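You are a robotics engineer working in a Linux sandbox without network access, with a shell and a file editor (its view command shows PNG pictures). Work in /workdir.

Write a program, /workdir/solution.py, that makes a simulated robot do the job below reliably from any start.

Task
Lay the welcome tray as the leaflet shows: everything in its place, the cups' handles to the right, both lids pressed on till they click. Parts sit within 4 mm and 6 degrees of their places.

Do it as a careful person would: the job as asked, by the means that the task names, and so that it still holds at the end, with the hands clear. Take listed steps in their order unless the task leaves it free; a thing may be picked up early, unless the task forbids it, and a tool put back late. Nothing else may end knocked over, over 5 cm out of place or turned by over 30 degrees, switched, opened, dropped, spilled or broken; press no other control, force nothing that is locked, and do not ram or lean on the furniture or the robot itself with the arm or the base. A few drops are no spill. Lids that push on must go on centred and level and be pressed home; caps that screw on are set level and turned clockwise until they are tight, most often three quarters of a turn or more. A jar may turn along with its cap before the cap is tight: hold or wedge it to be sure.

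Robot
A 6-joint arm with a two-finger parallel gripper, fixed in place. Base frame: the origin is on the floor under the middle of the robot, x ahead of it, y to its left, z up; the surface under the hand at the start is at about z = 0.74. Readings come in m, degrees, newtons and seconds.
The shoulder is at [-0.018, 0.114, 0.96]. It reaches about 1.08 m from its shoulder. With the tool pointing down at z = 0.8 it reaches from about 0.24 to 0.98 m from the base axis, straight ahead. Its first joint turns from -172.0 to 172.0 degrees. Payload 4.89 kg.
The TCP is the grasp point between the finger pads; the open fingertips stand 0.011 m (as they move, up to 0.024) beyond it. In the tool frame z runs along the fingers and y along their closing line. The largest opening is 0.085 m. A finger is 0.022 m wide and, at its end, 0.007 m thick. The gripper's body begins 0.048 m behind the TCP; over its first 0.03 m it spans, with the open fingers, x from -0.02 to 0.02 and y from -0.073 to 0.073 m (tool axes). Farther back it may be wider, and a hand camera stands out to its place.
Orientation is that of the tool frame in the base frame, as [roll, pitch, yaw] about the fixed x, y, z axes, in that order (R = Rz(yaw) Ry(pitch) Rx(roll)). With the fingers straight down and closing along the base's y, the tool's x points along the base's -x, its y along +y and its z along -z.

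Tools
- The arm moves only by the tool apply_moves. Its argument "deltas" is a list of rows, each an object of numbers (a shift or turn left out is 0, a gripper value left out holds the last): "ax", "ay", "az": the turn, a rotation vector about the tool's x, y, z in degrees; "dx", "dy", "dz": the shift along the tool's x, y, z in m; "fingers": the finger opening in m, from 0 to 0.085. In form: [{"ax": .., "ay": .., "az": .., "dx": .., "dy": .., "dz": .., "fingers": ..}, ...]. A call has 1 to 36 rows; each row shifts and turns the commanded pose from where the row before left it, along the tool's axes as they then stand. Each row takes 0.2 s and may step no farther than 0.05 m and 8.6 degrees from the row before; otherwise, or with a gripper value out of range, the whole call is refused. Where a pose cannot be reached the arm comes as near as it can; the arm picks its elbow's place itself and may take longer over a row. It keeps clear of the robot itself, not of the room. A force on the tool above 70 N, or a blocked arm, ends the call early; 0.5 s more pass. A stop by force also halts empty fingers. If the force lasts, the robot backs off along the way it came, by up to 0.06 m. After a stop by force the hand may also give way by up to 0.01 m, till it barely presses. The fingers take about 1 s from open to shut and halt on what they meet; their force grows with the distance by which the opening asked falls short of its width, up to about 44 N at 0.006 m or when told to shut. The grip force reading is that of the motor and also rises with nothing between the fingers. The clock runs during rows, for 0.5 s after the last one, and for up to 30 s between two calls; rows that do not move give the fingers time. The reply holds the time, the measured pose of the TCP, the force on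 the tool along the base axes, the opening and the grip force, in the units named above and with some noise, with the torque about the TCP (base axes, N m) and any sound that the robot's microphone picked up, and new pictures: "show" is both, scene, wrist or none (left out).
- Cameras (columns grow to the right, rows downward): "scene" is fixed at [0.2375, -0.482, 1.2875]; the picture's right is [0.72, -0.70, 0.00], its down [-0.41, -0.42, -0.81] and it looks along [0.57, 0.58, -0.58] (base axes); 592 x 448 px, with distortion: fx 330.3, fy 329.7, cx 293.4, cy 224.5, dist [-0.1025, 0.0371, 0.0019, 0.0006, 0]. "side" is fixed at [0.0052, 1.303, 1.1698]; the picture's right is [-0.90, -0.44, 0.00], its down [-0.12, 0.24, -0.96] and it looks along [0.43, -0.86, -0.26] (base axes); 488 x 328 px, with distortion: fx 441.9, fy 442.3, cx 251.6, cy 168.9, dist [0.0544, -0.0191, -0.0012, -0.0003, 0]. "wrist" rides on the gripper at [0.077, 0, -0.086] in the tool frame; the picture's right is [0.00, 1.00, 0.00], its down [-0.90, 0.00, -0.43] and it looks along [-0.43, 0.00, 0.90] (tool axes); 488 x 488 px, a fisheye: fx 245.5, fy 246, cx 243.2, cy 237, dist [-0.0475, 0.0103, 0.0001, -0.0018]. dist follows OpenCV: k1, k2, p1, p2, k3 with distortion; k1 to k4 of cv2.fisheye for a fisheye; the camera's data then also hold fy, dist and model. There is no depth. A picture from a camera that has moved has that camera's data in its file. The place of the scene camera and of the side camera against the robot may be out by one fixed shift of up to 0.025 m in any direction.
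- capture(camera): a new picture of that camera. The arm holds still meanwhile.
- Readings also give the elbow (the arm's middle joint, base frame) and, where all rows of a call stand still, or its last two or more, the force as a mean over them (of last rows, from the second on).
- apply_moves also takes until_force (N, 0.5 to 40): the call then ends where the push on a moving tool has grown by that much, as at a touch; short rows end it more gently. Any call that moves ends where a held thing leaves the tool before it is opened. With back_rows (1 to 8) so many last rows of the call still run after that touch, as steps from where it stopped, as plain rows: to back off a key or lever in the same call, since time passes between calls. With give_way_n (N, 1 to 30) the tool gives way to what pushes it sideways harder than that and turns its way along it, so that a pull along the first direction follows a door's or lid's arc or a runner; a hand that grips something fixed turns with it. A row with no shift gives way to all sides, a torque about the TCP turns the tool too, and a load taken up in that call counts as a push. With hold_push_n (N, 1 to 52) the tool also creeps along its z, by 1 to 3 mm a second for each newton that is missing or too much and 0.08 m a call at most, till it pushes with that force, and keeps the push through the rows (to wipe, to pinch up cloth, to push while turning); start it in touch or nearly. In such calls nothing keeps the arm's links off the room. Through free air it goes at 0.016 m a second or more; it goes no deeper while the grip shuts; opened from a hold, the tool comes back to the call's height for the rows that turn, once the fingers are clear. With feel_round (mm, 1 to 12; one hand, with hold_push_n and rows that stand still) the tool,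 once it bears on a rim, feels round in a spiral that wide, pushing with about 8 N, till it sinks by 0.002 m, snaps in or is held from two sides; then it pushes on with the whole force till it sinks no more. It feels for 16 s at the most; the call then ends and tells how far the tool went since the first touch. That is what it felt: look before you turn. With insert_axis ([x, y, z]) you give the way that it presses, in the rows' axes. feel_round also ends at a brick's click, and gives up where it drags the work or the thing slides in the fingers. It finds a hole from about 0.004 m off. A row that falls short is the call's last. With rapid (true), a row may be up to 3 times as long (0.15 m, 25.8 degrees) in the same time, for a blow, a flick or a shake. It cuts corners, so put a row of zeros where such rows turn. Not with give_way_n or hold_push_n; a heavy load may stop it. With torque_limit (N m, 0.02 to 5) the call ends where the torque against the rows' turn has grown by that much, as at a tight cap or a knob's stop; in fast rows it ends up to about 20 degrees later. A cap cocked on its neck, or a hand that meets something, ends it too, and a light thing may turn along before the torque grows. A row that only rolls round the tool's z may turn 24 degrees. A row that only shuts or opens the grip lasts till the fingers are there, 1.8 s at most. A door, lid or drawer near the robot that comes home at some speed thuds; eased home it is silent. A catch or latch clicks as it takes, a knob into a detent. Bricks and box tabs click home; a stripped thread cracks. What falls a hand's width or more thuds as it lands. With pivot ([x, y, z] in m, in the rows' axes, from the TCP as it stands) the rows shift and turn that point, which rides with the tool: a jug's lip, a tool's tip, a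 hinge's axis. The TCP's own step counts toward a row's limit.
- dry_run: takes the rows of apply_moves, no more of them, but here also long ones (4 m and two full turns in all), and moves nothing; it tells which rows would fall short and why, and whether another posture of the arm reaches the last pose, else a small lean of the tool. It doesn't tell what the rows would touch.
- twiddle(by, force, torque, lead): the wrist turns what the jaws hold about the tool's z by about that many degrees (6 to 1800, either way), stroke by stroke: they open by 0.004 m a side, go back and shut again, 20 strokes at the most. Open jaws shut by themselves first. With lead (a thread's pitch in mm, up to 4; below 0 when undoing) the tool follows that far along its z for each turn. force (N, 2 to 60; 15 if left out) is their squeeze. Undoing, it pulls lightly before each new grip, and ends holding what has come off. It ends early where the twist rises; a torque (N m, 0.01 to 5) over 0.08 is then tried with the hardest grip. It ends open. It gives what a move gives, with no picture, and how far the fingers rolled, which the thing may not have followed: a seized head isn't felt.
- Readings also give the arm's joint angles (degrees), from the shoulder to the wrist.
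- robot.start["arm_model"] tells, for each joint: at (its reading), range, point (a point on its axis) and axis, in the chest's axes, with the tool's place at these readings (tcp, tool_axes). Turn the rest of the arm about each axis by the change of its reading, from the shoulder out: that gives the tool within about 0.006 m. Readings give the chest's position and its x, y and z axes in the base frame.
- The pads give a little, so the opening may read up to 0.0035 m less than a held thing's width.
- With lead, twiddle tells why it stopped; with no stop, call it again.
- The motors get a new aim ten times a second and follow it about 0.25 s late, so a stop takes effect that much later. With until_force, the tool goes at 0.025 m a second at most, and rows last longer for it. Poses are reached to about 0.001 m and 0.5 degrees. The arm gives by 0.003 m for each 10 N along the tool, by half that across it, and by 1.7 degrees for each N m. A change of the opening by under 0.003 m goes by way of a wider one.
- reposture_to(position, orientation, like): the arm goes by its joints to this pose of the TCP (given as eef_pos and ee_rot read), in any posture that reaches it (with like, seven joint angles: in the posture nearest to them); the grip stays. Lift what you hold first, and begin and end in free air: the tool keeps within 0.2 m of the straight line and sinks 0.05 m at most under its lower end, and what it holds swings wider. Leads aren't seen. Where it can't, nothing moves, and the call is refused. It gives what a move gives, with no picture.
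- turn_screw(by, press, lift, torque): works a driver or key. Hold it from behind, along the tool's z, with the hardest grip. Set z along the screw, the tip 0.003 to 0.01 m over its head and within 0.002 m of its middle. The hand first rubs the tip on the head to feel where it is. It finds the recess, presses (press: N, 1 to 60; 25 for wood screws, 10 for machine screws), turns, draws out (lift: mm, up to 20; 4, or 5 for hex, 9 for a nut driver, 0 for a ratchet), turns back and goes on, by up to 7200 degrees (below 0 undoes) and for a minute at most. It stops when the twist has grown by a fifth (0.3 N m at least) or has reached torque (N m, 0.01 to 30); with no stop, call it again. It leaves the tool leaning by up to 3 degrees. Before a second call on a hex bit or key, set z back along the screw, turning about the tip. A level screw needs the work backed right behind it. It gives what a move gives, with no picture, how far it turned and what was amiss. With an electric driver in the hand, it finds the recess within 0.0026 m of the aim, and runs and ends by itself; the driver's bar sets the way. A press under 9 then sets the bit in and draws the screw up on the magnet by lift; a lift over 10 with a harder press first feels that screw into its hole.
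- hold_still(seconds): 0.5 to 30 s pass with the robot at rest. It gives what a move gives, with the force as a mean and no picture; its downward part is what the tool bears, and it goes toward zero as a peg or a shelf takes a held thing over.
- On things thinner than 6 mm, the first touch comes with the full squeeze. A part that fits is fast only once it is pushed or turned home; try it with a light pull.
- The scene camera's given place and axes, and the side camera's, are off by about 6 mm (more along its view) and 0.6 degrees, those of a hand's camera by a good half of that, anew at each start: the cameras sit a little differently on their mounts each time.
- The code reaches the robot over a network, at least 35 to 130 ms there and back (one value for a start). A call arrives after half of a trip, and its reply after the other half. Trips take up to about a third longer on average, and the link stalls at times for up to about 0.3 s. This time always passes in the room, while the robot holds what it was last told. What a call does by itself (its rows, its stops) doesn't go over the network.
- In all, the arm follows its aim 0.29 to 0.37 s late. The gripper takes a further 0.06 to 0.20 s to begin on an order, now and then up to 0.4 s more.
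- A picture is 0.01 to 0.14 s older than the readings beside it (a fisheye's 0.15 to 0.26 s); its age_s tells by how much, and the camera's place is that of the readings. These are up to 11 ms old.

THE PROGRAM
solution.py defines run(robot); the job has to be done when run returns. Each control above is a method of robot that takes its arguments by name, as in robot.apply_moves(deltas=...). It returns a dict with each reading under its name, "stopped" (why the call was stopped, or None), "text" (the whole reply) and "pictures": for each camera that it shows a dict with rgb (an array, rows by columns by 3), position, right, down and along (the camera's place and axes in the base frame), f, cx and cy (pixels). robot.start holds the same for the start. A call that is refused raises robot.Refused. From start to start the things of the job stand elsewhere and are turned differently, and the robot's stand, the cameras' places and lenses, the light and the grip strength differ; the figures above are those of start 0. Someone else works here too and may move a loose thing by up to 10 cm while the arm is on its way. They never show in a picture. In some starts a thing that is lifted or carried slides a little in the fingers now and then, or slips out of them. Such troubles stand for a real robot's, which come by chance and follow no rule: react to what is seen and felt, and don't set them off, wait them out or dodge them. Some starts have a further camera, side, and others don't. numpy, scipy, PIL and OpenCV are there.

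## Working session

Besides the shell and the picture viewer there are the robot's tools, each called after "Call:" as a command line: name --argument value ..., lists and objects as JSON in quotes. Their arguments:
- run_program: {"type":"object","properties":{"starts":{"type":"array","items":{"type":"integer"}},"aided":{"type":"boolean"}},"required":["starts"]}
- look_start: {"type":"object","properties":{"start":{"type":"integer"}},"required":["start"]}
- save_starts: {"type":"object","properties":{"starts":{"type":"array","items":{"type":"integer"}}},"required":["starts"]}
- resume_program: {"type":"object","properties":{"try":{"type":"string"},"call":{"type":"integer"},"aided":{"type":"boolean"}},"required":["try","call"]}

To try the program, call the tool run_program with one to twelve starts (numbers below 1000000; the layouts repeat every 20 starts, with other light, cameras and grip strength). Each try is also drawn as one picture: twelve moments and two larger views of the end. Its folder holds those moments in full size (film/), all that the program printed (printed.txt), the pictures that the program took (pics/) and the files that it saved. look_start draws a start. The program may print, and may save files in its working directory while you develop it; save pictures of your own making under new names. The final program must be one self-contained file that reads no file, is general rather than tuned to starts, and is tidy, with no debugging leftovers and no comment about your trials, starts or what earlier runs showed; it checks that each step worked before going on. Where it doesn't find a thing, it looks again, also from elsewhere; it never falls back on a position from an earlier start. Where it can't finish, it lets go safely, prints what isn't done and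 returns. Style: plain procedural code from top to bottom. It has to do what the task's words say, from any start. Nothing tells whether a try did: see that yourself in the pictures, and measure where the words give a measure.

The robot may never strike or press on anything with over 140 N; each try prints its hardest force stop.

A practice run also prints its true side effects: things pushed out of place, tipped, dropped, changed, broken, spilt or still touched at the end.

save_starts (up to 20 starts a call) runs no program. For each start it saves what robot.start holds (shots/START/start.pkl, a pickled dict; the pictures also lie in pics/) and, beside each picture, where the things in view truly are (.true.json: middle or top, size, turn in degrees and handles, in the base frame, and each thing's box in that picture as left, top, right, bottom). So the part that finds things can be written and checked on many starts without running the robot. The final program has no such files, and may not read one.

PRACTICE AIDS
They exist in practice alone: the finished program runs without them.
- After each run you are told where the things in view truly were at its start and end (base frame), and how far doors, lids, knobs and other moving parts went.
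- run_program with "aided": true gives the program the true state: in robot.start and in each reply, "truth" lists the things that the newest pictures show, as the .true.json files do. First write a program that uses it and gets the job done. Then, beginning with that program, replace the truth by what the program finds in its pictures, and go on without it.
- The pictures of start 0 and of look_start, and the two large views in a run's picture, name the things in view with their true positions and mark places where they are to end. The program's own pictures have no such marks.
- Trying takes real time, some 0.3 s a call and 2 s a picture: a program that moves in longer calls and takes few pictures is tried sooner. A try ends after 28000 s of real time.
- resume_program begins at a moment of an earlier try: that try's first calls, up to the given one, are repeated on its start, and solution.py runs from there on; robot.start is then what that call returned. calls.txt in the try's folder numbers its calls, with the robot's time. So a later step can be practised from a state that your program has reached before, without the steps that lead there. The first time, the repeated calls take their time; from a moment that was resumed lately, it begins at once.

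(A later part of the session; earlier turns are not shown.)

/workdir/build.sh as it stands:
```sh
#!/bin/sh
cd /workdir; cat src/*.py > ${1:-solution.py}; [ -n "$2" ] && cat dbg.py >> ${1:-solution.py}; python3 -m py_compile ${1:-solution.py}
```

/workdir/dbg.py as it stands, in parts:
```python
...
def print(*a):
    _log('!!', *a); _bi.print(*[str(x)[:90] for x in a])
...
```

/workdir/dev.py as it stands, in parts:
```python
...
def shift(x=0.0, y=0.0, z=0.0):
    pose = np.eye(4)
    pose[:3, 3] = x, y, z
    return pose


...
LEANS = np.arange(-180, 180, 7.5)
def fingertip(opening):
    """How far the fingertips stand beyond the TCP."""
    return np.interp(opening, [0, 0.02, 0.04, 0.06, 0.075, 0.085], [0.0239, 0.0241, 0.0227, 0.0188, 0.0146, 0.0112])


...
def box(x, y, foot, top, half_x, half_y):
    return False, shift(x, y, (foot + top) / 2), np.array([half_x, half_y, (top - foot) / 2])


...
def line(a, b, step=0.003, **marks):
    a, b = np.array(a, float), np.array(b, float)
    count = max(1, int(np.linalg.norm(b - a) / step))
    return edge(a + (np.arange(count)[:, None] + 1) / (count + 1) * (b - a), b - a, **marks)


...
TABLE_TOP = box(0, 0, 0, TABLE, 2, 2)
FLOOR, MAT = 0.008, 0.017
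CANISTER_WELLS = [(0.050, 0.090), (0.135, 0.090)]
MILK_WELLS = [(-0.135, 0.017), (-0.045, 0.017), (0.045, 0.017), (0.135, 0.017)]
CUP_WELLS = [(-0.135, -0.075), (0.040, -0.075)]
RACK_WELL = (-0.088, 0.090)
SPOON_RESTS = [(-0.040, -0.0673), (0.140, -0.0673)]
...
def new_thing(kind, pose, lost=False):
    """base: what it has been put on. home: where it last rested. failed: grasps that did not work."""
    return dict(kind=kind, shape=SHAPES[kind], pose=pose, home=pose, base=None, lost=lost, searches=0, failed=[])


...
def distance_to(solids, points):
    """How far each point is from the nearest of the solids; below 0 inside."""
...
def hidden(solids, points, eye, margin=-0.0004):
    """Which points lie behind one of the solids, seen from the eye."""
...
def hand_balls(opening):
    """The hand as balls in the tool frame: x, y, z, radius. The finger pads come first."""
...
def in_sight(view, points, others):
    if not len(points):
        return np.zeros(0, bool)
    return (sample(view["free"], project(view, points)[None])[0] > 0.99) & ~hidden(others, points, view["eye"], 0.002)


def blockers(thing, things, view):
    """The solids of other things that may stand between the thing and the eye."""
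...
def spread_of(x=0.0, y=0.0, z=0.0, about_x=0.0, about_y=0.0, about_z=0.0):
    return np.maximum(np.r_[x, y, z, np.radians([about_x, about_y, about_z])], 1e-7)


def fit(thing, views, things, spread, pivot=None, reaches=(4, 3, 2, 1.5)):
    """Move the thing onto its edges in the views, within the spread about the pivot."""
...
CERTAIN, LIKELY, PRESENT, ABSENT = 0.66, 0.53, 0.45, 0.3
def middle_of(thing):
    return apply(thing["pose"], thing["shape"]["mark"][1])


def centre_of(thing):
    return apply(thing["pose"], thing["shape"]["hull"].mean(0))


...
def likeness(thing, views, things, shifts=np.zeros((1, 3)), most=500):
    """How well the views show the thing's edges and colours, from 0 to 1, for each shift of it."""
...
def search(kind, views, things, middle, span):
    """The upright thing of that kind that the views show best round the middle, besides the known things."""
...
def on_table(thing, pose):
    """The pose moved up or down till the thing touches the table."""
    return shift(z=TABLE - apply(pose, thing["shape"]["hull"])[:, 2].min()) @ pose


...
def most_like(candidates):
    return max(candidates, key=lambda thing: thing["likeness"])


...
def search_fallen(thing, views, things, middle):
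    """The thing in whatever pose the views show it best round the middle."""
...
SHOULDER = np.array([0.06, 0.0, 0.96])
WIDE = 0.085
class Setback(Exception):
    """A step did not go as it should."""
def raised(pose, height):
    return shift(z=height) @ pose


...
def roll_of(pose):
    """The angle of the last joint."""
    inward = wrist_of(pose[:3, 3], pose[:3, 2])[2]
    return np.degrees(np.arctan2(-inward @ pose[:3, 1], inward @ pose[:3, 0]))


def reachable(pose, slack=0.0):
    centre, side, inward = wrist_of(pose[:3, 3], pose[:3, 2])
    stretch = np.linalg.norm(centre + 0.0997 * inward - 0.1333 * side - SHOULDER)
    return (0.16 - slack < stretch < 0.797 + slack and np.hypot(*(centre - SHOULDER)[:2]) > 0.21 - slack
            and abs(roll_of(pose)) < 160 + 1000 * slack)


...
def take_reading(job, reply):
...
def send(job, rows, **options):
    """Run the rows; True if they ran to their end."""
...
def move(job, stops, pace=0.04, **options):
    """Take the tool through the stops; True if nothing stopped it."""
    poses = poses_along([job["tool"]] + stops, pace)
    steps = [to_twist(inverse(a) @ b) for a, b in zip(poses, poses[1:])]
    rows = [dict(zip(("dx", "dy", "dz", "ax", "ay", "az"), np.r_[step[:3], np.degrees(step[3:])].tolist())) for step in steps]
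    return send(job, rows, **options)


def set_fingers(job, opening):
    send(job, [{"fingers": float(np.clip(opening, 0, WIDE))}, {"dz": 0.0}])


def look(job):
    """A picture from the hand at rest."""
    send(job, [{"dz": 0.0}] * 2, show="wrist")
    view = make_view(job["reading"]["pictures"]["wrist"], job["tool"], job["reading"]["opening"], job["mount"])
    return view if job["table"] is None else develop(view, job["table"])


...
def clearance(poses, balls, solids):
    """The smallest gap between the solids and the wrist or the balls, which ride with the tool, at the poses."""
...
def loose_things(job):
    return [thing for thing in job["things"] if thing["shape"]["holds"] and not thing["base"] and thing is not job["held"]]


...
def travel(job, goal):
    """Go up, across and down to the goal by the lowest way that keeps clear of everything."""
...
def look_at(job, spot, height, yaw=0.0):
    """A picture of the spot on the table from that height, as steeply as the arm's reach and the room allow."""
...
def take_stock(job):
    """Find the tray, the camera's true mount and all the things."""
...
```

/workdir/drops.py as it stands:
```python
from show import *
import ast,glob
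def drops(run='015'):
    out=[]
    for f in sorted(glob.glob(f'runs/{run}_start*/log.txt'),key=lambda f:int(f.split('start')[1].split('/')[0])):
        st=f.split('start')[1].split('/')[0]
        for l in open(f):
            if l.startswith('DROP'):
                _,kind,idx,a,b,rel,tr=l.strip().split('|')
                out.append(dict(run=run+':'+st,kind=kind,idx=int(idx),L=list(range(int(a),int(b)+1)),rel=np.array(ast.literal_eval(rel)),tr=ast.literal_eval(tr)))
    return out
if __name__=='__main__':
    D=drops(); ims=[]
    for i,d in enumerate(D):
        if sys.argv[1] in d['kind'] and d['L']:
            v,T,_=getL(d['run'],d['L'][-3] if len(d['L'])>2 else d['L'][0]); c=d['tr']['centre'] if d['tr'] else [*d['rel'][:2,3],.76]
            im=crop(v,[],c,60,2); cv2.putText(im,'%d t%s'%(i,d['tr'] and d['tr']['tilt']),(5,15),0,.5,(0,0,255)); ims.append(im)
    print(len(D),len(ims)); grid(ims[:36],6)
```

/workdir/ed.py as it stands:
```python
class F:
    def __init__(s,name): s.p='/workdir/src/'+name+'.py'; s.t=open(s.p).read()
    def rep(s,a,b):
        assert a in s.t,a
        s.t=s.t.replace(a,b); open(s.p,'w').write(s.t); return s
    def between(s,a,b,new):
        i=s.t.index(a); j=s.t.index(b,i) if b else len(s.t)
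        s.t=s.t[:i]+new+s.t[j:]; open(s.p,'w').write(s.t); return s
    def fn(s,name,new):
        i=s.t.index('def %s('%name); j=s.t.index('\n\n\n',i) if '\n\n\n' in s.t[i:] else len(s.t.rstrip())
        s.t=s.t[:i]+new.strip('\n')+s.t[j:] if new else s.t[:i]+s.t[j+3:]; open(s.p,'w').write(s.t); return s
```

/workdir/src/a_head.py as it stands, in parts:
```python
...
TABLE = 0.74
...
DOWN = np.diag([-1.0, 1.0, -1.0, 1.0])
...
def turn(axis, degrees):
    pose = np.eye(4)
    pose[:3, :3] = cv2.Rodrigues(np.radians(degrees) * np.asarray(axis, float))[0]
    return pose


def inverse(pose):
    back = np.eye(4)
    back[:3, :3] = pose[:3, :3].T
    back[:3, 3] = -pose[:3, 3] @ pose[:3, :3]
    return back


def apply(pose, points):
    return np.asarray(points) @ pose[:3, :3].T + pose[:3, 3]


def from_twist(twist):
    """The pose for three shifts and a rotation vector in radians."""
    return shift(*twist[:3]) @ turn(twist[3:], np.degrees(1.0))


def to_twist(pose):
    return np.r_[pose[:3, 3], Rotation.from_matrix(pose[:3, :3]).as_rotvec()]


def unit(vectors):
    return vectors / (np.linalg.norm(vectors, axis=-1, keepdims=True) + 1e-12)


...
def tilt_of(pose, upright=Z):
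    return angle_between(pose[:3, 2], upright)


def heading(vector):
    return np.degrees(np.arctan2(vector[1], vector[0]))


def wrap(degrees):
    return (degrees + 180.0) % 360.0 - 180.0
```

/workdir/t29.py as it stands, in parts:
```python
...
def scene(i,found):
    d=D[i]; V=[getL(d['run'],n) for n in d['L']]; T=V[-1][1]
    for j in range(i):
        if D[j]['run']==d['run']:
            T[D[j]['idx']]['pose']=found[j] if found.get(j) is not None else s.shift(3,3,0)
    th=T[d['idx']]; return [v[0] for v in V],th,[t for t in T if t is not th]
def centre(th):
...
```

```bash
cd /workdir; export OMP_NUM_THREADS=1 OPENBLAS_NUM_THREADS=1; cat > /tmp/e2.py <<'E'
from ed import F
F('b_models').rep('shift(-0.011 * np.sign(lean), 0,','shift(0.011 * np.sign(lean), 0,').rep('''def solids_of(''','''def nearest_twin(thing, pose):
    """Of the poses in which the thing looks just as it does, the one that is turned most like the given one."""
    twins = [thing["pose"] @ twin for twin in thing["shape"]["twins"]]
    return max(twins, key=lambda twin: (twin * pose)[:3, :3].sum())


def solids_of(''')
F('d_find').rep('''min((best["pose"] @ twin for twin in thing["shape"]["twins"]), key=tilt_of)''','''nearest_twin(best, thing["home"])''')
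E
PYTHONPATH=. python3 /tmp/e2.py; ./build.sh dev.py; python3 - <<'E'
import re
t=open('/workdir/t29.py').read()
t=t.replace("th=T[d['idx']]; return","th=T[d['idx']]; th['home']=th['pose']; return")
open('/workdir/t29.py','w').write(t)
E
rm -f v/found.pkl; (python3 t29.py > v/t29.log 2>&1 &) ; cat stats.py; python3 stats.py 014 2>&1 | head -60
```

```text
import sys,re,glob,collections,numpy as np
run=sys.argv[1]; skip=sys.argv[2:]
first=collections.defaultdict(list); insp=collections.defaultdict(list); slid=[]; loc=collections.defaultdict(list); tray=[]
for f in sorted(glob.glob(f'runs/{run}_start*/log.txt')):
    st=f.split('start')[1].split('/')[0]
    if st in skip: continue
    kind=None;n=0
    for l in open(f):
        if l.startswith('STEP'): kind=l[5:l.index('#')].split()[-1]; n=0; nl=0
        nums=lambda l:[float(x) for x in re.findall(r'-?\d+\.\d+',l[l.index('['):])]
        if l.startswith('  home'):
            if n==0: first[kind].append((st,'True' in l,nums(l)))
            n+=1
        if l.startswith('  inspect'): insp[kind].append((st,'True' in l,nums(l)))
        if 'SLID' in l: slid.append((st,kind,l.strip()))
        if ' locate  ' in l: loc[kind].append(float(re.search(r' (\d\.\d\d) ',l).group(1)))
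        if ' tray 0' in l: tray.append(float(re.search(r' (\d\.\d\d) ',l).group(1)))
for k in first:
    a=np.array([x[2] for x in first[k] if x[1]]); i=np.array([x[2] for x in insp[k] if x[1]])
    print(k,'first ok %d/%d'%(len(a),len(first[k])),'z',a[:,2].min(),a[:,2].max(),'xy max',np.abs(a[:,:2]).max(),'| insp %d/%d'%(len(i),len(insp[k])),'max',np.abs(i).max(0)[[0,1,5]],'| locate min %.2f med %.2f'%(min(loc[k]),np.median(loc[k])))
    print('    blocked',[(x[0],x[2]) for x in first[k] if not x[1]][:12])
print('tray',np.percentile(tray,[0,1,5,50]))
for s in slid[:40]: print(*s)
rack first ok 24/34 z -2.1 5.5 xy max 1.5 | insp 9/29 max [1.3 1.5 0.7] | locate min 0.51 med 0.64
    blocked [('11', [0.4, 0.2, 8.0]), ('11', [-0.1, -0.7, 10.6]), ('11', [-0.4, 1.2, 19.9]), ('11', [0.1, 0.2, 11.5]), ('11', [-0.3, -0.4, 10.8]), ('11', [0.7, -0.2, 9.0]), ('11', [0.5, 0.3, 10.0]), ('11', [-0.6, -0.8, 10.3]), ('11', [-0.3, -0.4, 11.1]), ('5', [0.2, 0.1, 8.6])]
divider first ok 10/21 z -1.3 11.8 xy max 1.2 | insp 16/20 max [1.9 2.1 1. ] | locate min 0.00 med 0.67
    blocked [('10', [-0.9, -0.5, 30.4]), ('10', [0.7, -0.6, 30.9]), ('11', [-1.4, 0.1, 30.5]), ('13', [-0.4, 0.1, 32.0]), ('14', [0.4, 0.2, 26.7]), ('14', [1.2, 0.1, 27.5]), ('16', [-0.3, 0.7, 31.6]), ('5', [0.0, -0.2, 37.5]), ('5', [-0.9, 0.3, 30.3]), ('5', [0.8, 0.1, 32.0]), ('8', [0.5, -0.4, 32.0])]
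pack first ok 26/27 z -0.4 0.5 xy max 1.7 | insp 27/27 max [1.8 1.8 0.8] | locate min 0.58 med 0.89
    blocked [('14', [-0.3, -0.8, 40.0])]
canister first ok 21/21 z -0.4 0.6 xy max 0.8 | insp 20/21 max [0.8 1.  0.3] | locate min 0.66 med 0.79
    blocked []
lid first ok 20/23 z -2.5 0.1 xy max 1.1 | insp 20/20 max [1.4 1.3 0.2] | locate min 0.77 med 0.84
    blocked [('15', [0.6, -1.0, 8.1]), ('15', [1.3, 0.1, 8.7]), ('15', [0.6, -0.6, 8.8])]
milk first ok 41/41 z -0.8 0.4 xy max 1.2 | insp 41/41 max [1.1 1.1 0.3] | locate min 0.85 med 0.92
    blocked []
cup first ok 20/20 z -0.3 0.3 xy max 1.1 | insp 20/20 max [1.  1.3 2.1] | locate min 0.55 med 0.71
    blocked []
spoon first ok 16/19 z -0.2 1.8 xy max 1.0 | insp 21/24 max [3.  2.5 1. ] | locate min 0.53 med 0.87
    blocked [('13', [0.4, 0.6, 5.1]), ('15', [0.1, -0.5, 4.9]), ('5', [0.3, -0.4, 5.3])]
tray [0.46   0.5    0.5775 0.76  ]
10 divider L23 in hand 0.68>0.73 SLID [-0.1, -0.1, -0.7] [0.0, -0.0, 0.4]
10 canister L48 in hand 0.65>0.69 SLID [0.1, 0.1, -0.3] [0.1, -0.1, -0.1]
10 cup L80 in hand 0.53>0.66 SLID [-1.7, -0.2, -3.7] [-0.1, 2.1, 0.3]
11 rack L18 in hand 0.44>0.55 SLID [-0.2, 0.6, -11.9] [0.3, -0.9, -0.2]
11 rack L30 in hand 0.41>0.49 SLID [-1.4, -0.2, -1.7] [0.1, 1.6, -0.2]
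11 rack L35 in hand 0.50>0.57 SLID [1.7, 1.1, -6.2] [0.2, -2.3, -0.3]
11 rack L91 in hand 0.44>0.51 SLID [-1.0, -0.1, 4.5] [-0.0, 2.0, -0.4]
11 rack L102 in hand 0.43>0.51 SLID [1.1, 0.0, 2.4] [0.1, -8.3, 0.1]
11 rack L104 in hand 0.43>0.57 SLID [-1.5, -0.1, 7.7] [0.1, 2.0, -0.1]
11 rack L105 in hand 0.50>0.55 SLID [-2.3, -0.1, 0.4] [0.2, 0.7, -0.1]
11 rack L113 in hand 0.57>0.63 SLID [-1.3, 0.6, 3.1] [0.1, 2.2, -0.4]
11 rack L127 in hand 0.47>0.54 SLID [-0.7, 0.6, 2.0] [-0.0, 1.1, -0.4]
11 rack L130 in hand 0.53>0.61 SLID [-0.2, 0.6, -0.7] [-0.0, -1.6, -0.5]
11 rack L137 in hand 0.51>0.58 SLID [-0.4, 0.0, 2.9] [-0.0, 1.0, 0.6]
11 rack L142 in hand 0.59>0.66 SLID [-0.8, 0.3, 1.1] [0.2, 0.7, -0.1]
11 rack L150 in hand 0.59>0.65 SLID [-1.2, 0.3, 1.5] [0.0, 1.8, -0.3]
11 rack L158 in hand 0.45>0.51 SLID [-0.2, 0.4, 4.8] [-0.1, 1.3, -0.2]
11 rack L159 in hand 0.52>0.59 SLID [-0.7, 0.2, 2.1] [-0.0, 0.3, -0.9]
12 spoon L78 in hand 0.60>0.64 SLID [0.5, 0.8, 0.5] [-1.0, 0.1, -0.7]
14 divider L22 in hand 0.41>0.56 SLID [0.5, -9.5, 0.0] [-3.1, -0.2, -0.9]
14 divider L25 in hand 0.54>0.59 SLID [0.1, 1.9, -0.1] [2.7, 0.1, 0.1]
14 divider L27 in hand 0.58>0.68 SLID [-0.2, 11.1, -0.1] [14.5, 0.5, 0.4]
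14 divider L37 in hand 0.41>0.51 SLID [-0.2, -3.7, -1.4] [-5.9, 0.2, 1.3]
14 divider L41 in hand 0.62>0.71 SLID [-0.0, -2.3, -1.9] [-2.7, 0.1, -1.1]
14 pack L63 in hand 0.38>0.76 SLID [12.8, -0.6, 3.8] [-0.6, -18.0, -0.1]
14 milk L99 in hand 0.66>0.70 SLID [-0.6, -0.4, -1.2] [-0.3, 0.5, 0.0]
15 rack L16 in hand 0.57>0.63 SLID [1.0, 0.1, 0.9] [-0.0, -1.3, 0.2]
15 rack L20 in hand 0.52>0.58 SLID [0.8, 0.2, -5.7] [0.2, 0.0, -1.4]
15 rack L24 in hand 0.39>0.54 SLID [-4.6, -0.1, -4.5] [0.1, 1.7, -0.9]
15 rack L86 in hand 0.46>0.58 SLID [2.3, -0.3, 5.2] [-0.2, -2.5, -1.2]
15 rack L90 in hand 0.53>0.58 SLID [1.4, -0.4, -1.3] [-0.1, -1.2, 0.1]
15 rack L96 in hand 0.43>0.50 SLID [-2.9, 0.1, 5.6] [-0.2, 3.5, 0.6]
15 rack L100 in hand 0.40>0.52 SLID [-7.9, -0.4, 7.6] [0.1, 2.1, -0.4]
15 lid L107 in hand 0.69>0.73 SLID [-0.4, 1.1, 3.0] [1.0, 0.3, 0.1]
15 lid L118 in hand 0.67>0.73 SLID [0.1, 1.0, 2.3] [-1.8, -0.5, -0.4]
15 lid L124 in hand 0.70>0.73 SLID [-0.5, 1.3, 1.6] [1.3, 0.4, 0.1]
16 divider L18 in hand 0.72>0.76 SLID [0.1, -0.2, -0.7] [-0.9, -0.1, 0.7]
5 rack L25 in hand 0.47>0.55 SLID [-1.8, -0.6, -4.7] [-0.3, 2.9, -0.1]
5 spoon L74 in hand 0.65>0.70 SLID [0.2, 1.8, -0.0] [-0.5, 0.0, -0.3]
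5 divider L93 in hand 0.72>0.79 SLID [0.3, -1.0, -0.0] [-3.4, -0.2, -1.1]
```

```bash
cd /workdir; cat > src/g_handle.py <<'E'
# ---------------------------------------------------------------- keeping track

NUDGES = np.stack(np.meshgrid(np.arange(-20, 21, 2), np.arange(-20, 21, 2), [0]), -1).reshape(-1, 3) / 1000
SLIDES = np.stack(np.meshgrid(np.arange(-10, 11), [0], np.arange(-4, 17, 2)), -1).reshape(-1, 3) / 1000


def load_of(job, base):
    """The things that have been put on the base, or on those."""
    direct = [thing for thing in job["things"] if thing["base"] is base]
    return direct + [thing for carrier in direct for thing in load_of(job, carrier)]


def carry_along(job, base, before):
    """Let the load follow the base from where that was before."""
    for thing in load_of(job, base):
        thing["pose"] = base["pose"] @ inverse(before) @ thing["pose"]


def shows(view, thing, things):
    """Whether the view should show most of the thing from near by."""
    points = apply(thing["pose"], thing["shape"]["hull"])
    points = points[~hidden(solids_of([thing]), points, view["eye"])]
    return (np.linalg.norm(middle_of(thing) - view["eye"]) < 0.35
            and in_sight(view, points, blockers(thing, things, view)).mean() > 0.6)


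def locate(job, thing, view):
    """Fit the thing to the view where it was, or near by if it shows clearly better there; gives the likeness."""
    things, before, tries = job["things"], thing["pose"], []
    scores = likeness(thing, [view], things, NUDGES)
    for nudge, cost in ((np.zeros(3), 0), (NUDGES[np.argmax(scores - 3 * np.linalg.norm(NUDGES, axis=1))], 0.06)):
        thing["pose"] = shift(*nudge) @ before
        fit_on_table(thing, [view], things)
        tries.append((likeness(thing, [view], things)[0] - cost, thing["pose"]))
    score, thing["pose"] = max(tries, key=lambda pair: pair[0])
    if score < PRESENT:
        score, thing["pose"] = scores[len(NUDGES) // 2], before
    return score


def look_round(job, spot, height):
    """Pictures of the spot from four sides."""
    return [view for offset in ((0, 0.12), (-0.06, 0), (0, -0.12), (0.09, 0))
            for view in look_at(job, spot + offset, height)]


def find_again(job, thing):
    """Search ever wider round where the thing last was; it stays lost if it shows nowhere."""
    others = [other for other in all_but(job, [thing] + load_of(job, thing)) if not other["lost"]]
    before, last, best = thing["pose"], centre_of(thing)[:2], dict(likeness=0.0)
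    spots = sorted(table_spots(job, 0.2, 0.08), key=lambda spot: np.linalg.norm(spot - last))
    thing["lost"] = True
    set_fingers(job, WIDE)
    for count, spot in enumerate([last] + [spot for spot in spots if np.linalg.norm(spot - last) > 0.07]):
        found = search_fallen(thing, look_round(job, spot, 0.225), others, spot)
        if found["likeness"] > PRESENT and np.linalg.norm(centre_of(found)[:2] - spot) > 0.06:
            spot = centre_of(found)[:2]
            found = search_fallen(found, look_round(job, spot, 0.225), others, spot)
        best = most_like([best, found])
        if best["likeness"] > max(LIKELY, CERTAIN - 0.025 * (count + 1)):
            thing.update(pose=best["pose"], home=best["pose"], lost=False)
            carry_along(job, thing, before)
            return
    thing["searches"] += 1


def review(job, view):
    """Bring the places of the loose things up to date; True if one had to be searched for."""
    things = job["things"]
    doubtful = [thing for thing in loose_things(job)
                if not thing["lost"] and shows(view, thing, things) and likeness(thing, [view], things)[0] < PRESENT]
    missed = [thing for thing in doubtful if locate(job, thing, view) < ABSENT]
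    for thing in missed:
        thing["lost"] = True
    for thing in missed:
        find_again(job, thing)
    return bool(missed)


def follow_tray(job, view):
    """Fit the tray and its load to the view; False if it was gone and has been found elsewhere."""
    tray, before = job["tray"], job["tray"]["pose"]
    fit(tray, [view], job["things"], spread_of(0.002, 0.002, about_z=0.5))
    there = likeness(tray, [view], job["things"])[0] > TRAY_SEEN
    if not there:
        others = all_but(job, [tray] + load_of(job, tray))
        found = search("tray", look_round(job, before[:2, 3], 0.33), others, before[:2, 3], 0.2)
        if found["likeness"] < TRAY_SEEN:
            tray["pose"] = before
            raise Setback("the tray was not found")
        tray["pose"] = found["pose"]
    carry_along(job, tray, before)
    return there or np.abs(tray["pose"] - before).max() < 0.002


def fit_in_hand(job, view):
    """Find whether and how the held thing has slid between the pads."""
    thing, things, tool = job["held"], job["things"], job["tool"]
    pads, start = tool @ shift(z=fingertip(job["reading"]["opening"]) - 0.006), thing["pose"]
    best, tries = (likeness(thing, [view], things)[0] + 0.03, start), []
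    for tilt in range(-36, 37, 3):
        thing["pose"] = pads @ turn(Y, tilt) @ inverse(pads) @ start
        shifts, costs = SLIDES @ tool[:3, :3].T, np.abs(SLIDES) @ [6, 0, 3] + 0.004 * abs(tilt)
        scores = likeness(thing, [view], things, shifts) - costs
        tries.append((scores.max(), tilt, costs[scores.argmax()], shift(*shifts[scores.argmax()]) @ thing["pose"]))
    for _, _, cost, thing["pose"] in sorted(tries)[-3:]:
        fit(thing, [view], things, spread_of(0.001, 0.0003, 0.002, 0.5, 2, 2), pads, (3, 2, 1.5))
        best = max(best, (likeness(thing, [view], things)[0] - cost, thing["pose"]), key=lambda pair: pair[0])
    thing["pose"], job["in hand"] = best[1], inverse(tool) @ best[1]


# ---------------------------------------------------------------- choosing a grasp

def backed(tool, distance):
    """The tool pose drawn back by the steepest way that is square to the closing line."""
    return shift(*distance * unit(Z - tool[2, 1] * tool[:3, 1])) @ tool


def awkwardness(tool):
    """The cost of a tool pose: it is best pointing down, shutting level and with its last joint in mid range."""
    tilt = tilt_of(tool, -Z)
    return tilt / 16 + (tilt / 53) ** 4 + 5 * abs(tool[2, 1]) + (roll_of(tool) / 180) ** 2


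def grasp_room(tool, width, opening, solids, own):
    """The room that the hand has on its way down to the tool pose and while it shuts; -1 if out of reach."""
    way_down = [backed(tool, distance) for distance in (0, 0.012, 0.03, 0.06, 0.1)]
    if not (reachable(tool) and reachable(way_down[-1])):
        return -1.0
    room = clearance([tool], hand_balls(width), solids)
    return room if room < 0 else min(room, clearance(way_down, hand_balls(opening), solids + own))


def tightness(room):
    return max(0, 0.0045 - room) / 0.002 if room > 0.001 else np.inf


def plan_grasp(job, thing, goals_for):
    """The best grasp that suits both where the thing is and one of the goals for that grasp, or None."""
    solids, own = obstacles(job, [thing] + load_of(job, thing)), solids_of([thing])
    holds = [(one, thing["pose"] @ one["grasp"]) for one in thing["shape"]["holds"]]
    holds = [(one["cost"] + awkwardness(tool) + 2 * sum(one["grasp"] is grasp for grasp in thing["failed"]), one, tool)
             for one, tool in holds if tool[2, 2] < -0.3 and abs(tool[2, 1]) < 0.72]
    best, at_goal = dict(cost=np.inf), {}
    for cost, one, tool in sorted(holds, key=lambda entry: entry[0]):
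        if cost >= best["cost"]:
            break
        grasp, width, below = one["grasp"], one["width"], 0.002 if one["probe"] else 0
        room, opening = max((grasp_room(raised(tool, below), width, width + gap, solids, own), width + gap)
                            for gap in (0.009, 0.016))
        cost += tightness(room)
        for goal_cost, goal in goals_for(grasp) if cost < best["cost"] else []:
            if cost + goal_cost >= best["cost"]:
                break
            tool = raised(goal @ grasp, below)
            total, key = cost + goal_cost + awkwardness(tool), (width, *np.round(tool.ravel(), 4))
            if total < best["cost"] and tool[2, 2] < 0:
                if key not in at_goal:
                    at_goal[key] = grasp_room(tool, width, width + 0.009, solids, solids_of([dict(thing, pose=goal)]))
                if total + tightness(at_goal[key]) < best["cost"]:
                    best = dict(one, cost=total + tightness(at_goal[key]), goal=goal, opening=opening)
    return best if "goal" in best else None


def free_spots(job, thing):
    """A few spots of bare table for the thing, well apart from each other; the best first."""
    spots = np.insert(table_spots(job, 0.02, 0), 2, TABLE, axis=1)
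    room = distance_to(solids_of(all_but(job, [thing])), spots) - thing["shape"]["size"] / 2
    reach = np.linalg.norm(spots - SHOULDER, axis=1)
    cost = np.linalg.norm(spots - centre_of(thing), axis=1) / 2 + np.abs(reach - 0.6) - 5 * np.minimum(room, 0.09)
    chosen = []
    for spot in spots[room > 0.025][np.argsort(cost[room > 0.025])]:
        if len(chosen) < 4 and all(np.linalg.norm(spot - other) > 0.08 for other in chosen):
            chosen.append(spot)
    return chosen


def rests_for(thing, grasp, spots):
    """Cost and pose for each way to set the thing down from the grasp: best upright, else lying or upside down."""
    shape, rests = thing["shape"], []
    centre = shape["hull"].mean(0)
    for lean in LEANS[np.abs(LEANS) < 85]:
        pose = DOWN @ turn(Y, lean) @ inverse(grasp)
        pose = on_table(thing, shift(*-apply(pose, centre)) @ pose)
        tilt, height = tilt_of(pose), apply(pose, centre)[2] - TABLE
        if tilt < shape["rights"] or (abs(wrap(2 * tilt * 2)) < 4 and height < centre[2] + 0.008):
            cost = tilt / 6 if tilt < shape["rights"] else 20 + tilt / 6 + 200 * height
            rests += [(cost + rank / 2, shift(*spot[:2]) @ turn(Z, yaw) @ pose)
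                      for rank, spot in enumerate(spots) for yaw in range(0, 360, 45)]
    return sorted(rests, key=lambda rest: rest[0])


# ---------------------------------------------------------------- picking and placing

PECKS = np.array([(0.8, 0, 0), (-0.8, 0, 0), (0, 0.8, 0), (0, -0.8, 0), (1.7, 0, 0), (-1.7, 0, 0)]) / 1000


def close_look(job, tool, width):
    """A picture of what is at the tool pose: from over it, from beside a thin thing, upright if the pose leans."""
    for view in look_at(job, tool[:2, 3], 0.21) if tilt_of(tool, -Z) > 31 else []:
        return view
    travel(job, raised(tool, max(0.06, TABLE + 0.125 - tool[2, 3])) @ shift(y=0.035 if width < 0.008 else 0))
    return look(job)


def go_down_on(job, tool, plan):
    """Bring the open fingers round the thing; False if they touch something before they are there."""
    if tilt_of(tool, -Z) > 31:
        travel(job, backed(tool, 0.06))
    move(job, [backed(tool, job["tool"][2, 3] - tool[2, 3])], 0.02)
    free = all(move(job, [backed(tool, distance)], 0.01, until_force=5) for distance in (0.006, 0))
    if plan["probe"] and not (free and move(job, [backed(tool, -0.004)], 0.001, until_force=3)):
        advance = fingertip(plan["width"]) - fingertip(plan["opening"])
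        move(job, [job["tool"] @ shift(z=-advance)])
    return free or np.linalg.norm((job["tool"] - tool)[:3, 3]) < (0.005 if plan["probe"] else 0.003)


def pick(job, thing, plan):
    """Look at the thing closely, go down on it and take it."""
    width, places = plan["width"], [other["pose"] for other in job["things"]]
    job["grip"] = width
    set_fingers(job, plan["opening"])
    view = close_look(job, thing["pose"] @ plan["grasp"], width)
    thing["lost"] = locate(job, thing, view) < PRESENT
    if thing["lost"] or review(job, view):
        raise Setback("something has been moved")
    if max(np.linalg.norm((other["pose"] - pose)[:3, 3]) for other, pose in zip(job["things"], places)) > 0.005:
        raise Setback("something has shifted")
    tool = thing["pose"] @ plan["grasp"]
    reached = go_down_on(job, tool, plan)
    if reached:
        set_fingers(job, width - (0.0045 if thing["kind"] == "milk" or "pack" in thing["kind"] else 0.008))
    if not reached or not -0.0025 < job["reading"]["opening"] - width < (0.0025 if upright(thing) else 0.005):
        thing["failed"].append(plan["grasp"])
        thing["lost"] = True
        raise Setback("the fingers missed it" if reached else "the hand touched something")
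    along_pads = to_twist(inverse(job["tool"]) @ tool) * [1, 0, 1, 0, 1, 0]
    thing["home"], thing["pose"] = thing["pose"], job["tool"] @ from_twist(along_pads) @ inverse(plan["grasp"])
    across = shift(*thing["pose"][:3, 3]) @ turn(Z, heading(tool[:3, 1]))
    fit(thing, [look(job)], job["things"], spread_of(0.001, 0.0004, about_z=1 if thing["shape"]["period"] else 0), across)
    carry_along(job, thing, thing["home"])
    job["held"], job["in hand"], job["grip"] = thing, inverse(job["tool"]) @ thing["pose"], job["reading"]["opening"]
    job["picked at"], thing["base"] = thing["pose"], None


def let_go(job):
    """Open the fingers a little and go up."""
    job["held"] = None
    set_fingers(job, max(job["reading"]["opening"], job["grip"]) + 0.009)
    move(job, [backed(job["tool"], max(0.0, TABLE + 0.135 - job["tool"][2, 3]))], 0.02)


def lower(job, seat, depth, leads):
    """Line up over the seat at the leads above its mouth, and go down till the held thing bears."""
    legs = [(depth + lead, 0.004) for lead in leads] + [(depth - 0.002, 0.001), (-0.008, 0.004)]
    for height, pace in legs:
        if not move(job, [raised(seat, height)], pace, until_force=5):
            break


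def press_home(job, seat, depth, clicks):
    """Whether the held thing has sunk into its seat; one that clicks is pressed till it does."""
    above = job["tool"][2, 3] - seat[2, 3]
    if not clicks:
        return above < min(depth / 2, 0.006)
    for force in (20, 35):
        if above < 0.7 * depth and (force == 20 or not job["heard"]):
            move(job, [raised(job["tool"], -0.016)], 0.002, until_force=force)
    return job["heard"]


def insert(job, seat, depth, clicks, attempt):
    """Lower the held thing into its seat; in later attempts also a little to its sides, and then by feel."""
    job["heard"] = False
    lower(job, seat, depth, (0.009, 0.006, 0.003))
    home = press_home(job, seat, depth, clicks)
    for peck in PECKS if attempt > 0 else []:
        if not home:
            move(job, [raised(job["tool"], 0.003)], 0.003)
            lower(job, shift(*job["held"]["pose"][:3, :3] @ peck) @ seat, depth, [0.003])
            home = press_home(job, seat, depth, clicks)
    if attempt > 1 and not home:
        down = (-job["tool"][2, :3]).tolist()
        send(job, [{"dz": 0.0}] * 30, hold_push_n=8, feel_round=2 * attempt - 1, insert_axis=down)
        home = press_home(job, seat, depth, clicks)
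    return home


def place(job, goal, depth, base=None):
    """Carry the held thing over the goal, lower it by the depth of the fit and let go; gives the tool's pose there."""
    thing, on_base = job["held"], inverse(base["pose"]) @ goal if base else None
    for attempt in range(4 if base else 2):
        goal = base["pose"] @ on_base if base else goal
        travel(job, raised(goal @ inverse(job["in hand"]), depth + 0.02))
        view = look(job)
        if base and not follow_tray(job, view):
            continue
        fit_in_hand(job, view)
        if base and base is not job["tray"]:
            fit(base, [view], job["things"], spread_of(0.001, 0.001, about_z=0.5 if base["shape"]["period"] else 0))
        seat = (base["pose"] @ on_base if base else goal) @ inverse(job["in hand"])
        if insert(job, seat, depth, bool(base) and thing["kind"] == "lid", attempt if base else 0):
            thing["pose"] = thing["home"] = seat @ job["in hand"]
            carry_along(job, thing, job["picked at"])
            let_go(job)
            return seat
        move(job, [raised(job["tool"], 0.008), raised(seat, depth + 0.02)], 0.01)
    raise Setback("it did not go in")


def set_aside(job, thing):
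    """Put the thing on bare table, as upright as the hand can turn it in one go; False if there is no way."""
    spots = free_spots(job, thing)
    plan = plan_grasp(job, thing, lambda grasp: rests_for(thing, grasp, spots))
    if plan:
        pick(job, thing, plan)
        place(job, plan["goal"], 0.016)
        thing["failed"] = []
        find_again(job, thing)
    return bool(plan)


E
cat > src/h_run.py <<'E'
# ---------------------------------------------------------------- the job

# The leaflet's steps: the part, the thing that it goes on, its place there, and how deep it sinks in.
STEPS = ([("rack", "tray", shift(*RACK_WELL, FLOOR), 0.009)]
         + [("divider", "rack", shift(x, 0, 0.004), 0.032) for x in (-0.025, 0.025)]
         + [(colour + " pack", "rack", shift(x, 0, 0.004), 0.054)
            for colour, x in (("red", -0.05), ("green", 0), ("yellow", 0.05))]
         + [(kind + " canister", "tray", shift(*well, FLOOR), 0.009)
            for kind, well in zip(("coffee", "sugar"), CANISTER_WELLS)]
         + [("lid", kind + " canister", shift(z=0.052), 0.008) for kind in ("coffee", "sugar")]
         + [("milk", "tray", shift(*well, FLOOR), 0.009) for well in MILK_WELLS]
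         + [("cup", "tray", shift(*well, FLOOR), 0.009) for well in CUP_WELLS]
         + [("spoon", "tray", shift(*rest, 0.0215), 0.005) for rest in SPOON_RESTS])


def goal_of(step):
    return step["base"]["pose"] @ step["place"]


def in_place(step):
    """Whether the step's part is well within the tolerance of its place."""
    off = to_twist(inverse(goal_of(step)) @ nearest_twin(step["thing"], goal_of(step)))
    turned = off[3:] if step["thing"]["shape"]["period"] else off[3:5]
    return np.linalg.norm(off[:3]) < 0.0032 and np.degrees(np.linalg.norm(turned)) < 4


def inspect(job, step):
    """Look closely at the part that has been put in, from all sides if in doubt; the step is done if it sits right."""
    thing = step["thing"]
    for _ in range(2):
        view = close_look(job, step["base"]["pose"] @ step["tool"], step["width"])
        if follow_tray(job, view):
            break
    sure = locate(job, thing, view) > ABSENT and in_place(step)
    if not sure:
        find_again(job, thing)
    step["done"] = not thing["lost"] and in_place(step)
    thing["base"] = step["base"] if step["done"] else None
    if sure:
        review(job, view)


def choose_part(job, step, steps):
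    """The step's own part, else the free one of its kind that is nearest to the robot."""
    free = [thing for thing in loose_things(job)
            if thing["kind"] == step["kind"] and not any(thing is other["thing"] for other in steps)]
    return step["thing"] or min(free, key=lambda thing: (thing["lost"], np.linalg.norm(centre_of(thing) - SHOULDER)))


def crowding(job, thing, pose, within):
    """The other loose things that are that near to the thing at the pose; the nearest first."""
    hull = apply(pose, thing["shape"]["hull"])
    gaps = [(distance_to(solids_of([other]), hull).min(), other) for other in loose_things(job)
            if other is not thing and not other["lost"]]
    return [other for gap, other in sorted(gaps, key=lambda pair: pair[0]) if gap < within]


def try_step(job, step, steps):
    """Bring the part to its place, or first make that possible; False if there is no way."""
    thing = step["thing"] = choose_part(job, step, steps)
    if thing["lost"] and thing["searches"] < 2:
        find_again(job, thing)
    if thing["lost"]:
        return False
    if any(set_aside(job, other) for other in crowding(job, thing, goal_of(step), 0.015)):
        return True
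    goals = [(0, goal_of(step) @ twin) for twin in thing["shape"]["twins"]]
    plan = plan_grasp(job, thing, lambda grasp: goals) if upright(thing) or thing["kind"] == "divider" else None
    if not plan:
        loose = crowding(job, thing, goal_of(step), 0.05) + [thing] + crowding(job, thing, thing["pose"], 0.08)
        return any(set_aside(job, one) for one in loose)
    pick(job, thing, plan)
    seat = place(job, plan["goal"], step["depth"], step["base"])
    step["tool"], step["width"] = inverse(step["base"]["pose"]) @ seat, plan["width"]
    inspect(job, step)
    return True


def set_down(job):
    """Lower what is held till it bears, wherever the hand is, and let go."""
    job["held"]["lost"] = True
    move(job, [raised(job["tool"], TABLE - job["tool"][2, 3])], 0.005, until_force=4)
    let_go(job)


def recover(job):
    """After a setback: put back what is held and get clear."""
    try:
        if job["held"]:
            thing = job["held"]
            place(job, job["picked at"], 0.016)
            thing["lost"] = True
    except Setback:
        if job["held"]:
            set_down(job)
    let_go(job)


def do_step(job, step, steps):
    """Try the step a number of times, once the thing that it builds on is in place."""
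    bases = [job["tray"]] + [other["thing"] for other in steps if other["done"]]
    step["base"] = next((base for base in bases if base["kind"] == step["on"]), None)
    for _ in range(10):
        try:
            if step["done"] or step["base"] is None or not try_step(job, step, steps):
                return
        except Setback as setback:
            print(f"{step['kind']}: {setback}")
            recover(job)


def check_tray(job, steps):
    """Look over the tray, and closely at each part that does not seem to be in its place any more."""
    things = job["things"]
    for view in look_at(job, job["tray"]["pose"][:2, 3], 0.27):
        follow_tray(job, view)
        for step in [step for step in steps if step["done"] and shows(view, step["thing"], things)]:
            if locate(job, step["thing"], view) < PRESENT or not in_place(step):
                step["thing"]["pose"] = goal_of(step)
                inspect(job, step)


def withdraw(job):
    """Set down whatever is still held, and take the hand up clear of everything."""
    if job["held"]:
        set_down(job)
    move(job, [raised(job["tool"], max(0.0, TABLE + 0.2 - job["tool"][2, 3]))])


def run(robot):
    job = dict(robot=robot, things=[], held=None, grip=0.0, mount=np.eye(4), table=None, heard=False)
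    steps = [dict(kind=kind, on=on, place=pose, depth=depth, thing=None, done=False) for kind, on, pose, depth in STEPS]
    take_reading(job, robot.start)
    try:
        take_stock(job)
        for _ in range(3):
            for step in steps:
                do_step(job, step, steps)
            check_tray(job, steps)
            if all(step["done"] for step in steps):
                break
    except (Setback, robot.Refused) as trouble:
        print(f"Giving up: {trouble}")
    withdraw(job)
    left = [step["kind"] for step in steps if not step["done"]]
    print("Not done: " + ", ".join(left) if left else "The tray is laid.")
E
cat > /tmp/e3.py <<'E'
from ed import F
f=F('e_arm')
f.fn('obstacles','''def all_but(job, things):
    return [thing for thing in job["things"] if not any(thing is other for other in things)]


def obstacles(job, but=()):
    """The solids of the table, of the wall behind the leaflet and of the things."""
    things = all_but(job, but)
    walls = [box(thing["pose"][0, 3] + 0.68, 0, 0, 2, 0.5, 2) for thing in things if thing["kind"] == "leaflet"]
    return solids_of(things) + walls + [TABLE_TOP]''')
f=F('f_survey')
f.rep('''stand["shape"].get("slots", [])]
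''','''stand["shape"].get("slots", [])]
    for kind in missing:
        kinds = 2 * kind.split()[:1] if "stand" in kind else [kind]
        things += [new_thing(kind, shift(*middle), lost=True) for kind in kinds]


def table_spots(job, spacing, margin):
    """A grid over the area that the things stood on, widened by the margin."""
    spans = [np.linspace(low - margin, high + margin, int((high - low + 2 * margin) / spacing) + 2)
             for low, high in zip(*job["area"])]
    return np.stack(np.meshgrid(*spans), -1).reshape(-1, 2)
''').rep('tray["likeness"] > 0.45','tray["likeness"] > PRESENT')
F('d_find').rep('CERTAIN, LIKELY, PRESENT, ABSENT = 0.66, 0.53, 0.45, 0.3','CERTAIN, LIKELY, PRESENT, TRAY_SEEN, ABSENT = 0.66, 0.53, 0.45, 0.4, 0.3')
f=F('c_vision')
f.between('def fit_on_table','def fit_mount','''def upright(thing):
    return tilt_of(thing["pose"]) < 8


def fit_on_table(thing, views, things):
    fit(thing, views, things, spread_of(0.02, 0.02, about_z=10 if thing["shape"]["period"] or not upright(thing) else 0))


''')
F('g_handle').rep('abs(wrap(2 * tilt * 2)) < 4','abs(tilt - 90 * round(tilt / 90)) < 1')
E
PYTHONPATH=. python3 /tmp/e3.py; ./build.sh dev2.py; cat t_plan.py; cat t_det.py; cat v/t29.log
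```

```text
import dev as s, numpy as np, pickle, time, sys
for i in eval(sys.argv[1]):
    T=[s.new_thing(k,P) for k,P in pickle.load(open(f'v/det{i}.pkl','rb'))]
    for st in list(T): T+=[s.new_thing(st['kind'].split()[0],st['pose']@x) for x in st['shape'].get('slots',[])]
    job=dict(things=T,held=None); out=[]; t0=time.time()
    steps=[dict(kind=k,on=on,place=p,depth=d,thing=None) for k,on,p,d in s.STEPS]
    for st in steps:
        base=next(t for t in T if t['kind']==st['on']); t=st['thing']=s.choose_part(job,st,steps); kind=st['kind']
        p=s.plan_grasp(job,t,s.twins(t,base['pose']@st['place']))
        out.append(kind[:2]+('NONE' if p is None else '%.1f'%p['cost']+('/%.0f'%l if (l:=s.angle_between(p['grasp'][:3,2],-s.Z))>1 else '')))
        t['base']=base; t['pose']=base['pose']@st['place']
    print(i,' '.join(out),'%.0fs'%(time.time()-t0),flush=True)
from t_cal import *
import sys
W=pickle.load(open('fitted.pkl','rb')); M=pickle.load(open('mounts.pkl','rb'))
for i in eval(sys.argv[1]):
    V,tab=load(i); vs=[V[n] for n in NAMES[:6]]; t0=time.time(); R=[s.shift(z=s.TABLE)]
    tray=s.search('tray',R,[V[n] for n in ('s0','s5','s4')],[],(0.6,0),0.7)
    m=s.fit_mount([tray],[V[n] for n in ('s5','c0','c1','c2','s2','s0','s4')],np.eye(4),(7,5,3,2,1.5))
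    for v in V.values(): s.mount_view(v,m)
    T=[tray]; out=['%.2f'%tray['likeness'],str((s.to_twist(s.inverse(M[i])@m)[:3]*1000).round(1))]
    for k in ['leaflet','red pack','green pack','yellow pack','cup','cup','coffee canister','sugar canister']+['milk']*4+['rack','lid','lid','divider stand','spoon stand']:
        t=s.search(k,R,vs,T,*((tray['pose'][:3,3]+[.33,0,0],.25) if k=='leaflet' else (tray['pose'][:3,3],.65)))
        tag=''
        if 'pose' in t:
            T.append(t)
            if 'slots' in t['shape']: k=k.split()[0]; P0=t['pose']@t['shape']['slots'][0]
            else: P0=t['pose']
            d=[(np.linalg.norm((P-P0)[:2,3]),P) for kk,P in W[i] if kk==k]
            if d:
                d,P=min(d,key=lambda a:a[0]); per=t['shape']['period']; a=s.heading(P0[:,0])-s.heading(P[:,0])
                tag='' if k=='milk' and d>.05 else '' if d<0.003 and (not per or abs((a+per/2)%per-per/2)<4) else '!%.0f/%.0f'%(d*1000,s.wrap(a))
        out.append('%s%.2f%s'%(k[:2],t['likeness'],tag))
    t1=time.time(); m2=s.fit_mount([t for t in T if t['likeness']>.6],[V[n] for n in NAMES[:9]],m,(3,2,1.5)); d=s.to_twist(s.inverse(m)@m2); out+=[str((d[:3]*1000).round(1)),str(np.degrees(d[3:]).round(2)),'%.0fs'%(time.time()-t1)]
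    pickle.dump(m2,open(f'v/m{i}.pkl','wb'))
    print(i,' '.join(out),'%.0fs'%(time.time()-t0),flush=True)
    pickle.dump([(t['kind'],t['pose']) for t in T],open(f'v/det{i}.pkl','wb'))
```

```bash
cd /workdir; export OMP_NUM_THREADS=1 OPENBLAS_NUM_THREADS=1; grep -A12 'STEP lid' runs/014_start1[0-4]/log.txt | grep -E 'touch|home|heard' | cut -c1-200 | head -24; cat > /tmp/e4.py <<'E'
from ed import F
f=F('g_handle')
f.fn('carry_along','''def put_on(thing, base):
    thing["base"], thing["on base"] = base, inverse(base["pose"]) @ thing["pose"]


def carry_along(job, base):
    """Let the load follow the base."""
    for thing in load_of(job, base):
        thing["pose"] = thing["base"]["pose"] @ thing["on base"]''')
f.rep('before, last, best = thing["pose"], centre_of(thing)[:2], dict(likeness=0.0)','last, best = centre_of(thing)[:2], dict(likeness=0.0)')
f.rep('carry_along(job, thing, before)','carry_along(job, thing)').rep('carry_along(job, tray, before)','carry_along(job, tray)')
f.rep('''    thing["home"], thing["pose"] = thing["pose"], job["tool"] @''','''    thing["pose"] = job["tool"] @''')
f.rep('''    carry_along(job, thing, thing["home"])
''','''    thing["home"], thing["base"] = thing["pose"], None
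''').rep('''    job["picked at"], thing["base"] = thing["pose"], None
''','').rep('carry_along(job, thing, job["picked at"])','carry_along(job, thing)')
f.rep('''about_z=0.5 if base["shape"]["period"] else 0))
''','''about_z=0.5 if base["shape"]["period"] else 0))
            put_on(base, job["tray"])
''')
f.between('    if plan["probe"] and not (free','def pick','''    reached = free or np.linalg.norm((job["tool"] - tool)[:3, 3]) < 0.003
    if reached and plan["probe"]:
        advance = fingertip(plan["width"]) - fingertip(plan["opening"])
        move(job, [backed(tool, -0.004 - advance)], 0.001, until_force=3)
        move(job, [job["tool"] @ shift(z=-advance)])
    return reached


''')
f.rep('''        grasp, width, below = one["grasp"], one["width"], 0.002 if one["probe"] else 0
        room, opening = max((grasp_room(raised(tool, below), width, width + gap, solids, own), width + gap)
                            for gap in (0.009, 0.016))
''','''        grasp, width, tool = one["grasp"], one["width"], raised(tool, 0.002 if one["probe"] else 0)
        room, opening = max((grasp_room(tool, width, width + gap, solids, own), width + gap) for gap in (0.009, 0.016))
''').rep('tool = raised(goal @ grasp, below)','tool = goal @ grasp').rep('shift(*spot[:2]) @ turn(Z, yaw) @ pose)','shift(*spot[:2], 0.002) @ turn(Z, yaw) @ pose)')
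f=F('h_run')
f.rep('''    return np.linalg.norm(off[:3]) < 0.0032 and np.degrees(np.linalg.norm(turned)) < 4
''','''    slack = 2.5 if step["kind"] == "lid" else 1
    return np.linalg.norm(off[:3]) < 0.0032 * slack and np.degrees(np.linalg.norm(turned)) < 4 * slack
''').rep('''"""Whether the step's part is well within the tolerance of its place."""''','''"""Whether the step's part is well within the tolerance of its place; a lid that has clicked need only be there."""''')
f.rep('''    thing["base"] = step["base"] if step["done"] else None
    if sure:''','''    thing["base"] = None
    if step["done"]:
        thing["pose"] = nearest_twin(thing, goal_of(step))
        put_on(thing, step["base"])
    if sure:''')
f.fn('recover','''def recover(job):
    """After a setback: put back what is held, get clear, and look round."""
    thing = job["held"]
    try:
        if thing:
            place(job, thing["home"], 0.016)
            thing["lost"] = True
        else:
            let_go(job)
        for view in look_at(job, job["tool"][:2, 3], 0.27):
            review(job, view)
    except Setback:
        withdraw(job)''')
f.fn('set_down','')
f.fn('withdraw','')
f.rep('def recover(job):','''def withdraw(job):
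    """Set down whatever is still held, right where the hand is, and take the hand up clear of everything."""
    try:
        if job["held"]:
            job["held"]["lost"] = True
            move(job, [raised(job["tool"], TABLE - job["tool"][2, 3])], 0.005, until_force=4)
    except Setback as setback:
        print(f"While setting it down: {setback}")
    let_go(job)
    move(job, [raised(job["tool"], max(0.0, TABLE + 0.2 - job["tool"][2, 3]))])


def recover(job):''')
f.fn('check_tray','''def check_tray(job, steps):
    """Look over the tray, and closely at each part that does not seem to be in its place any more."""
    doubtful = []
    for view in look_at(job, job["tray"]["pose"][:2, 3], 0.27):
        follow_tray(job, view)
        for step in [step for step in steps if step["done"] and shows(view, step["thing"], job["things"])]:
            if locate(job, step["thing"], view) < PRESENT or not in_place(step):
                doubtful.append(step)
            carry_along(job, job["tray"])
    for step in doubtful:
        inspect(job, step)''')
f.rep('''    thing = step["thing"]
    for _ in range(2):
        view = close_look(job, step["base"]["pose"] @ step["tool"], step["width"])
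        if follow_tray(job, view):
            break
''','''    thing = step["thing"]
    for _ in range(2):
        view = close_look(job, step["base"]["pose"] @ step["tool"], step["width"])
        if follow_tray(job, view):
            break
''')
E
PYTHONPATH=. python3 /tmp/e4.py; cat v/t29.log; pgrep -f t29.py
```

```text
runs/014_start10/log.txt-    #242 t470 [0.715, 0.0996, 0.8422] F [-0.1, 0.1, 2.1] op 0.0161 20.9 | touch 
runs/014_start10/log.txt-    #243 t472 [0.7159, 0.0996, 0.8389] F [0.2, 1.0, 1.0] op 0.0161 20.9 | touch heard: snap 
runs/014_start10/log.txt-  home True off seat [1.1, -0.0, -1.1]
runs/014_start10/log.txt-    #264 t506 [0.7134, 0.0153, 0.8428] F [0.1, 0.8, 0.5] op 0.0157 21.3 | touch 
runs/014_start10/log.txt-    #265 t508 [0.7136, 0.0151, 0.8388] F [1.1, 0.1, 2.1] op 0.0157 21.4 | touch heard: snap 
runs/014_start10/log.txt-  home True off seat [0.5, -0.4, -1.8]
runs/014_start11/log.txt-    #226 t399 [0.6401, 0.007, 0.8425] F [-0.2, -0.6, 0.5] op 0.016 26.2 | touch 
runs/014_start11/log.txt-    #227 t401 [0.6405, 0.0069, 0.8388] F [0.0, -1.0, 1.5] op 0.016 26.5 | touch heard: snap 
runs/014_start11/log.txt-  home True off seat [0.5, 0.3, -1.4]
runs/014_start11/log.txt-    #249 t435 [0.62, -0.0775, 0.8431] F [0.4, -0.4, 0.2] op 0.016 29.5 | touch 
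runs/014_start11/log.txt-    #250 t437 [0.6204, -0.0777, 0.8389] F [1.1, 0.3, 0.4] op 0.016 28.8 | touch heard: snap 
runs/014_start11/log.txt-  home True off seat [-0.1, 0.1, -1.6]
runs/014_start12/log.txt-    #207 t407 [0.7031, 0.0533, 0.842] F [-0.3, 0.5, 0.2] op 0.0158 13.5 | touch 
runs/014_start12/log.txt-    #208 t410 [0.7037, 0.0528, 0.8388] F [0.8, -0.7, -0.1] op 0.0158 13.9 | touch heard: snap 
runs/014_start12/log.txt-  home True off seat [0.4, -0.3, -1.2]
runs/014_start12/log.txt-    #229 t443 [0.6958, -0.0312, 0.8421] F [0.0, 0.3, 0.3] op 0.016 13.4 | touch 
runs/014_start12/log.txt-    #230 t445 [0.6961, -0.0312, 0.8388] F [0.0, 0.4, 1.4] op 0.016 13.5 | touch heard: snap 
runs/014_start12/log.txt-  home True off seat [0.1, 0.1, -0.7]
runs/014_start13/log.txt-    #218 t399 [0.6149, -0.0009, 0.8425] F [0.1, -0.4, 0.2] op 0.0161 17.7 | touch 
runs/014_start13/log.txt-    #219 t401 [0.6153, -0.0006, 0.8389] F [-0.1, 0.4, 1.7] op 0.0161 17.5 | touch heard: snap 
runs/014_start13/log.txt-  home True off seat [0.4, -0.3, -2.0]
runs/014_start13/log.txt-    #239 t433 [0.6146, -0.0845, 0.8428] F [0.5, -0.9, 0.5] op 0.0155 19.0 | touch 
runs/014_start13/log.txt-    #240 t435 [0.6149, -0.0847, 0.8388] F [-0.3, -0.6, 0.0] op 0.0155 19.6 | touch heard: snap 
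runs/014_start13/log.txt-  home True off seat [0.3, -0.6, -1.7]
6118
6129
6130
```

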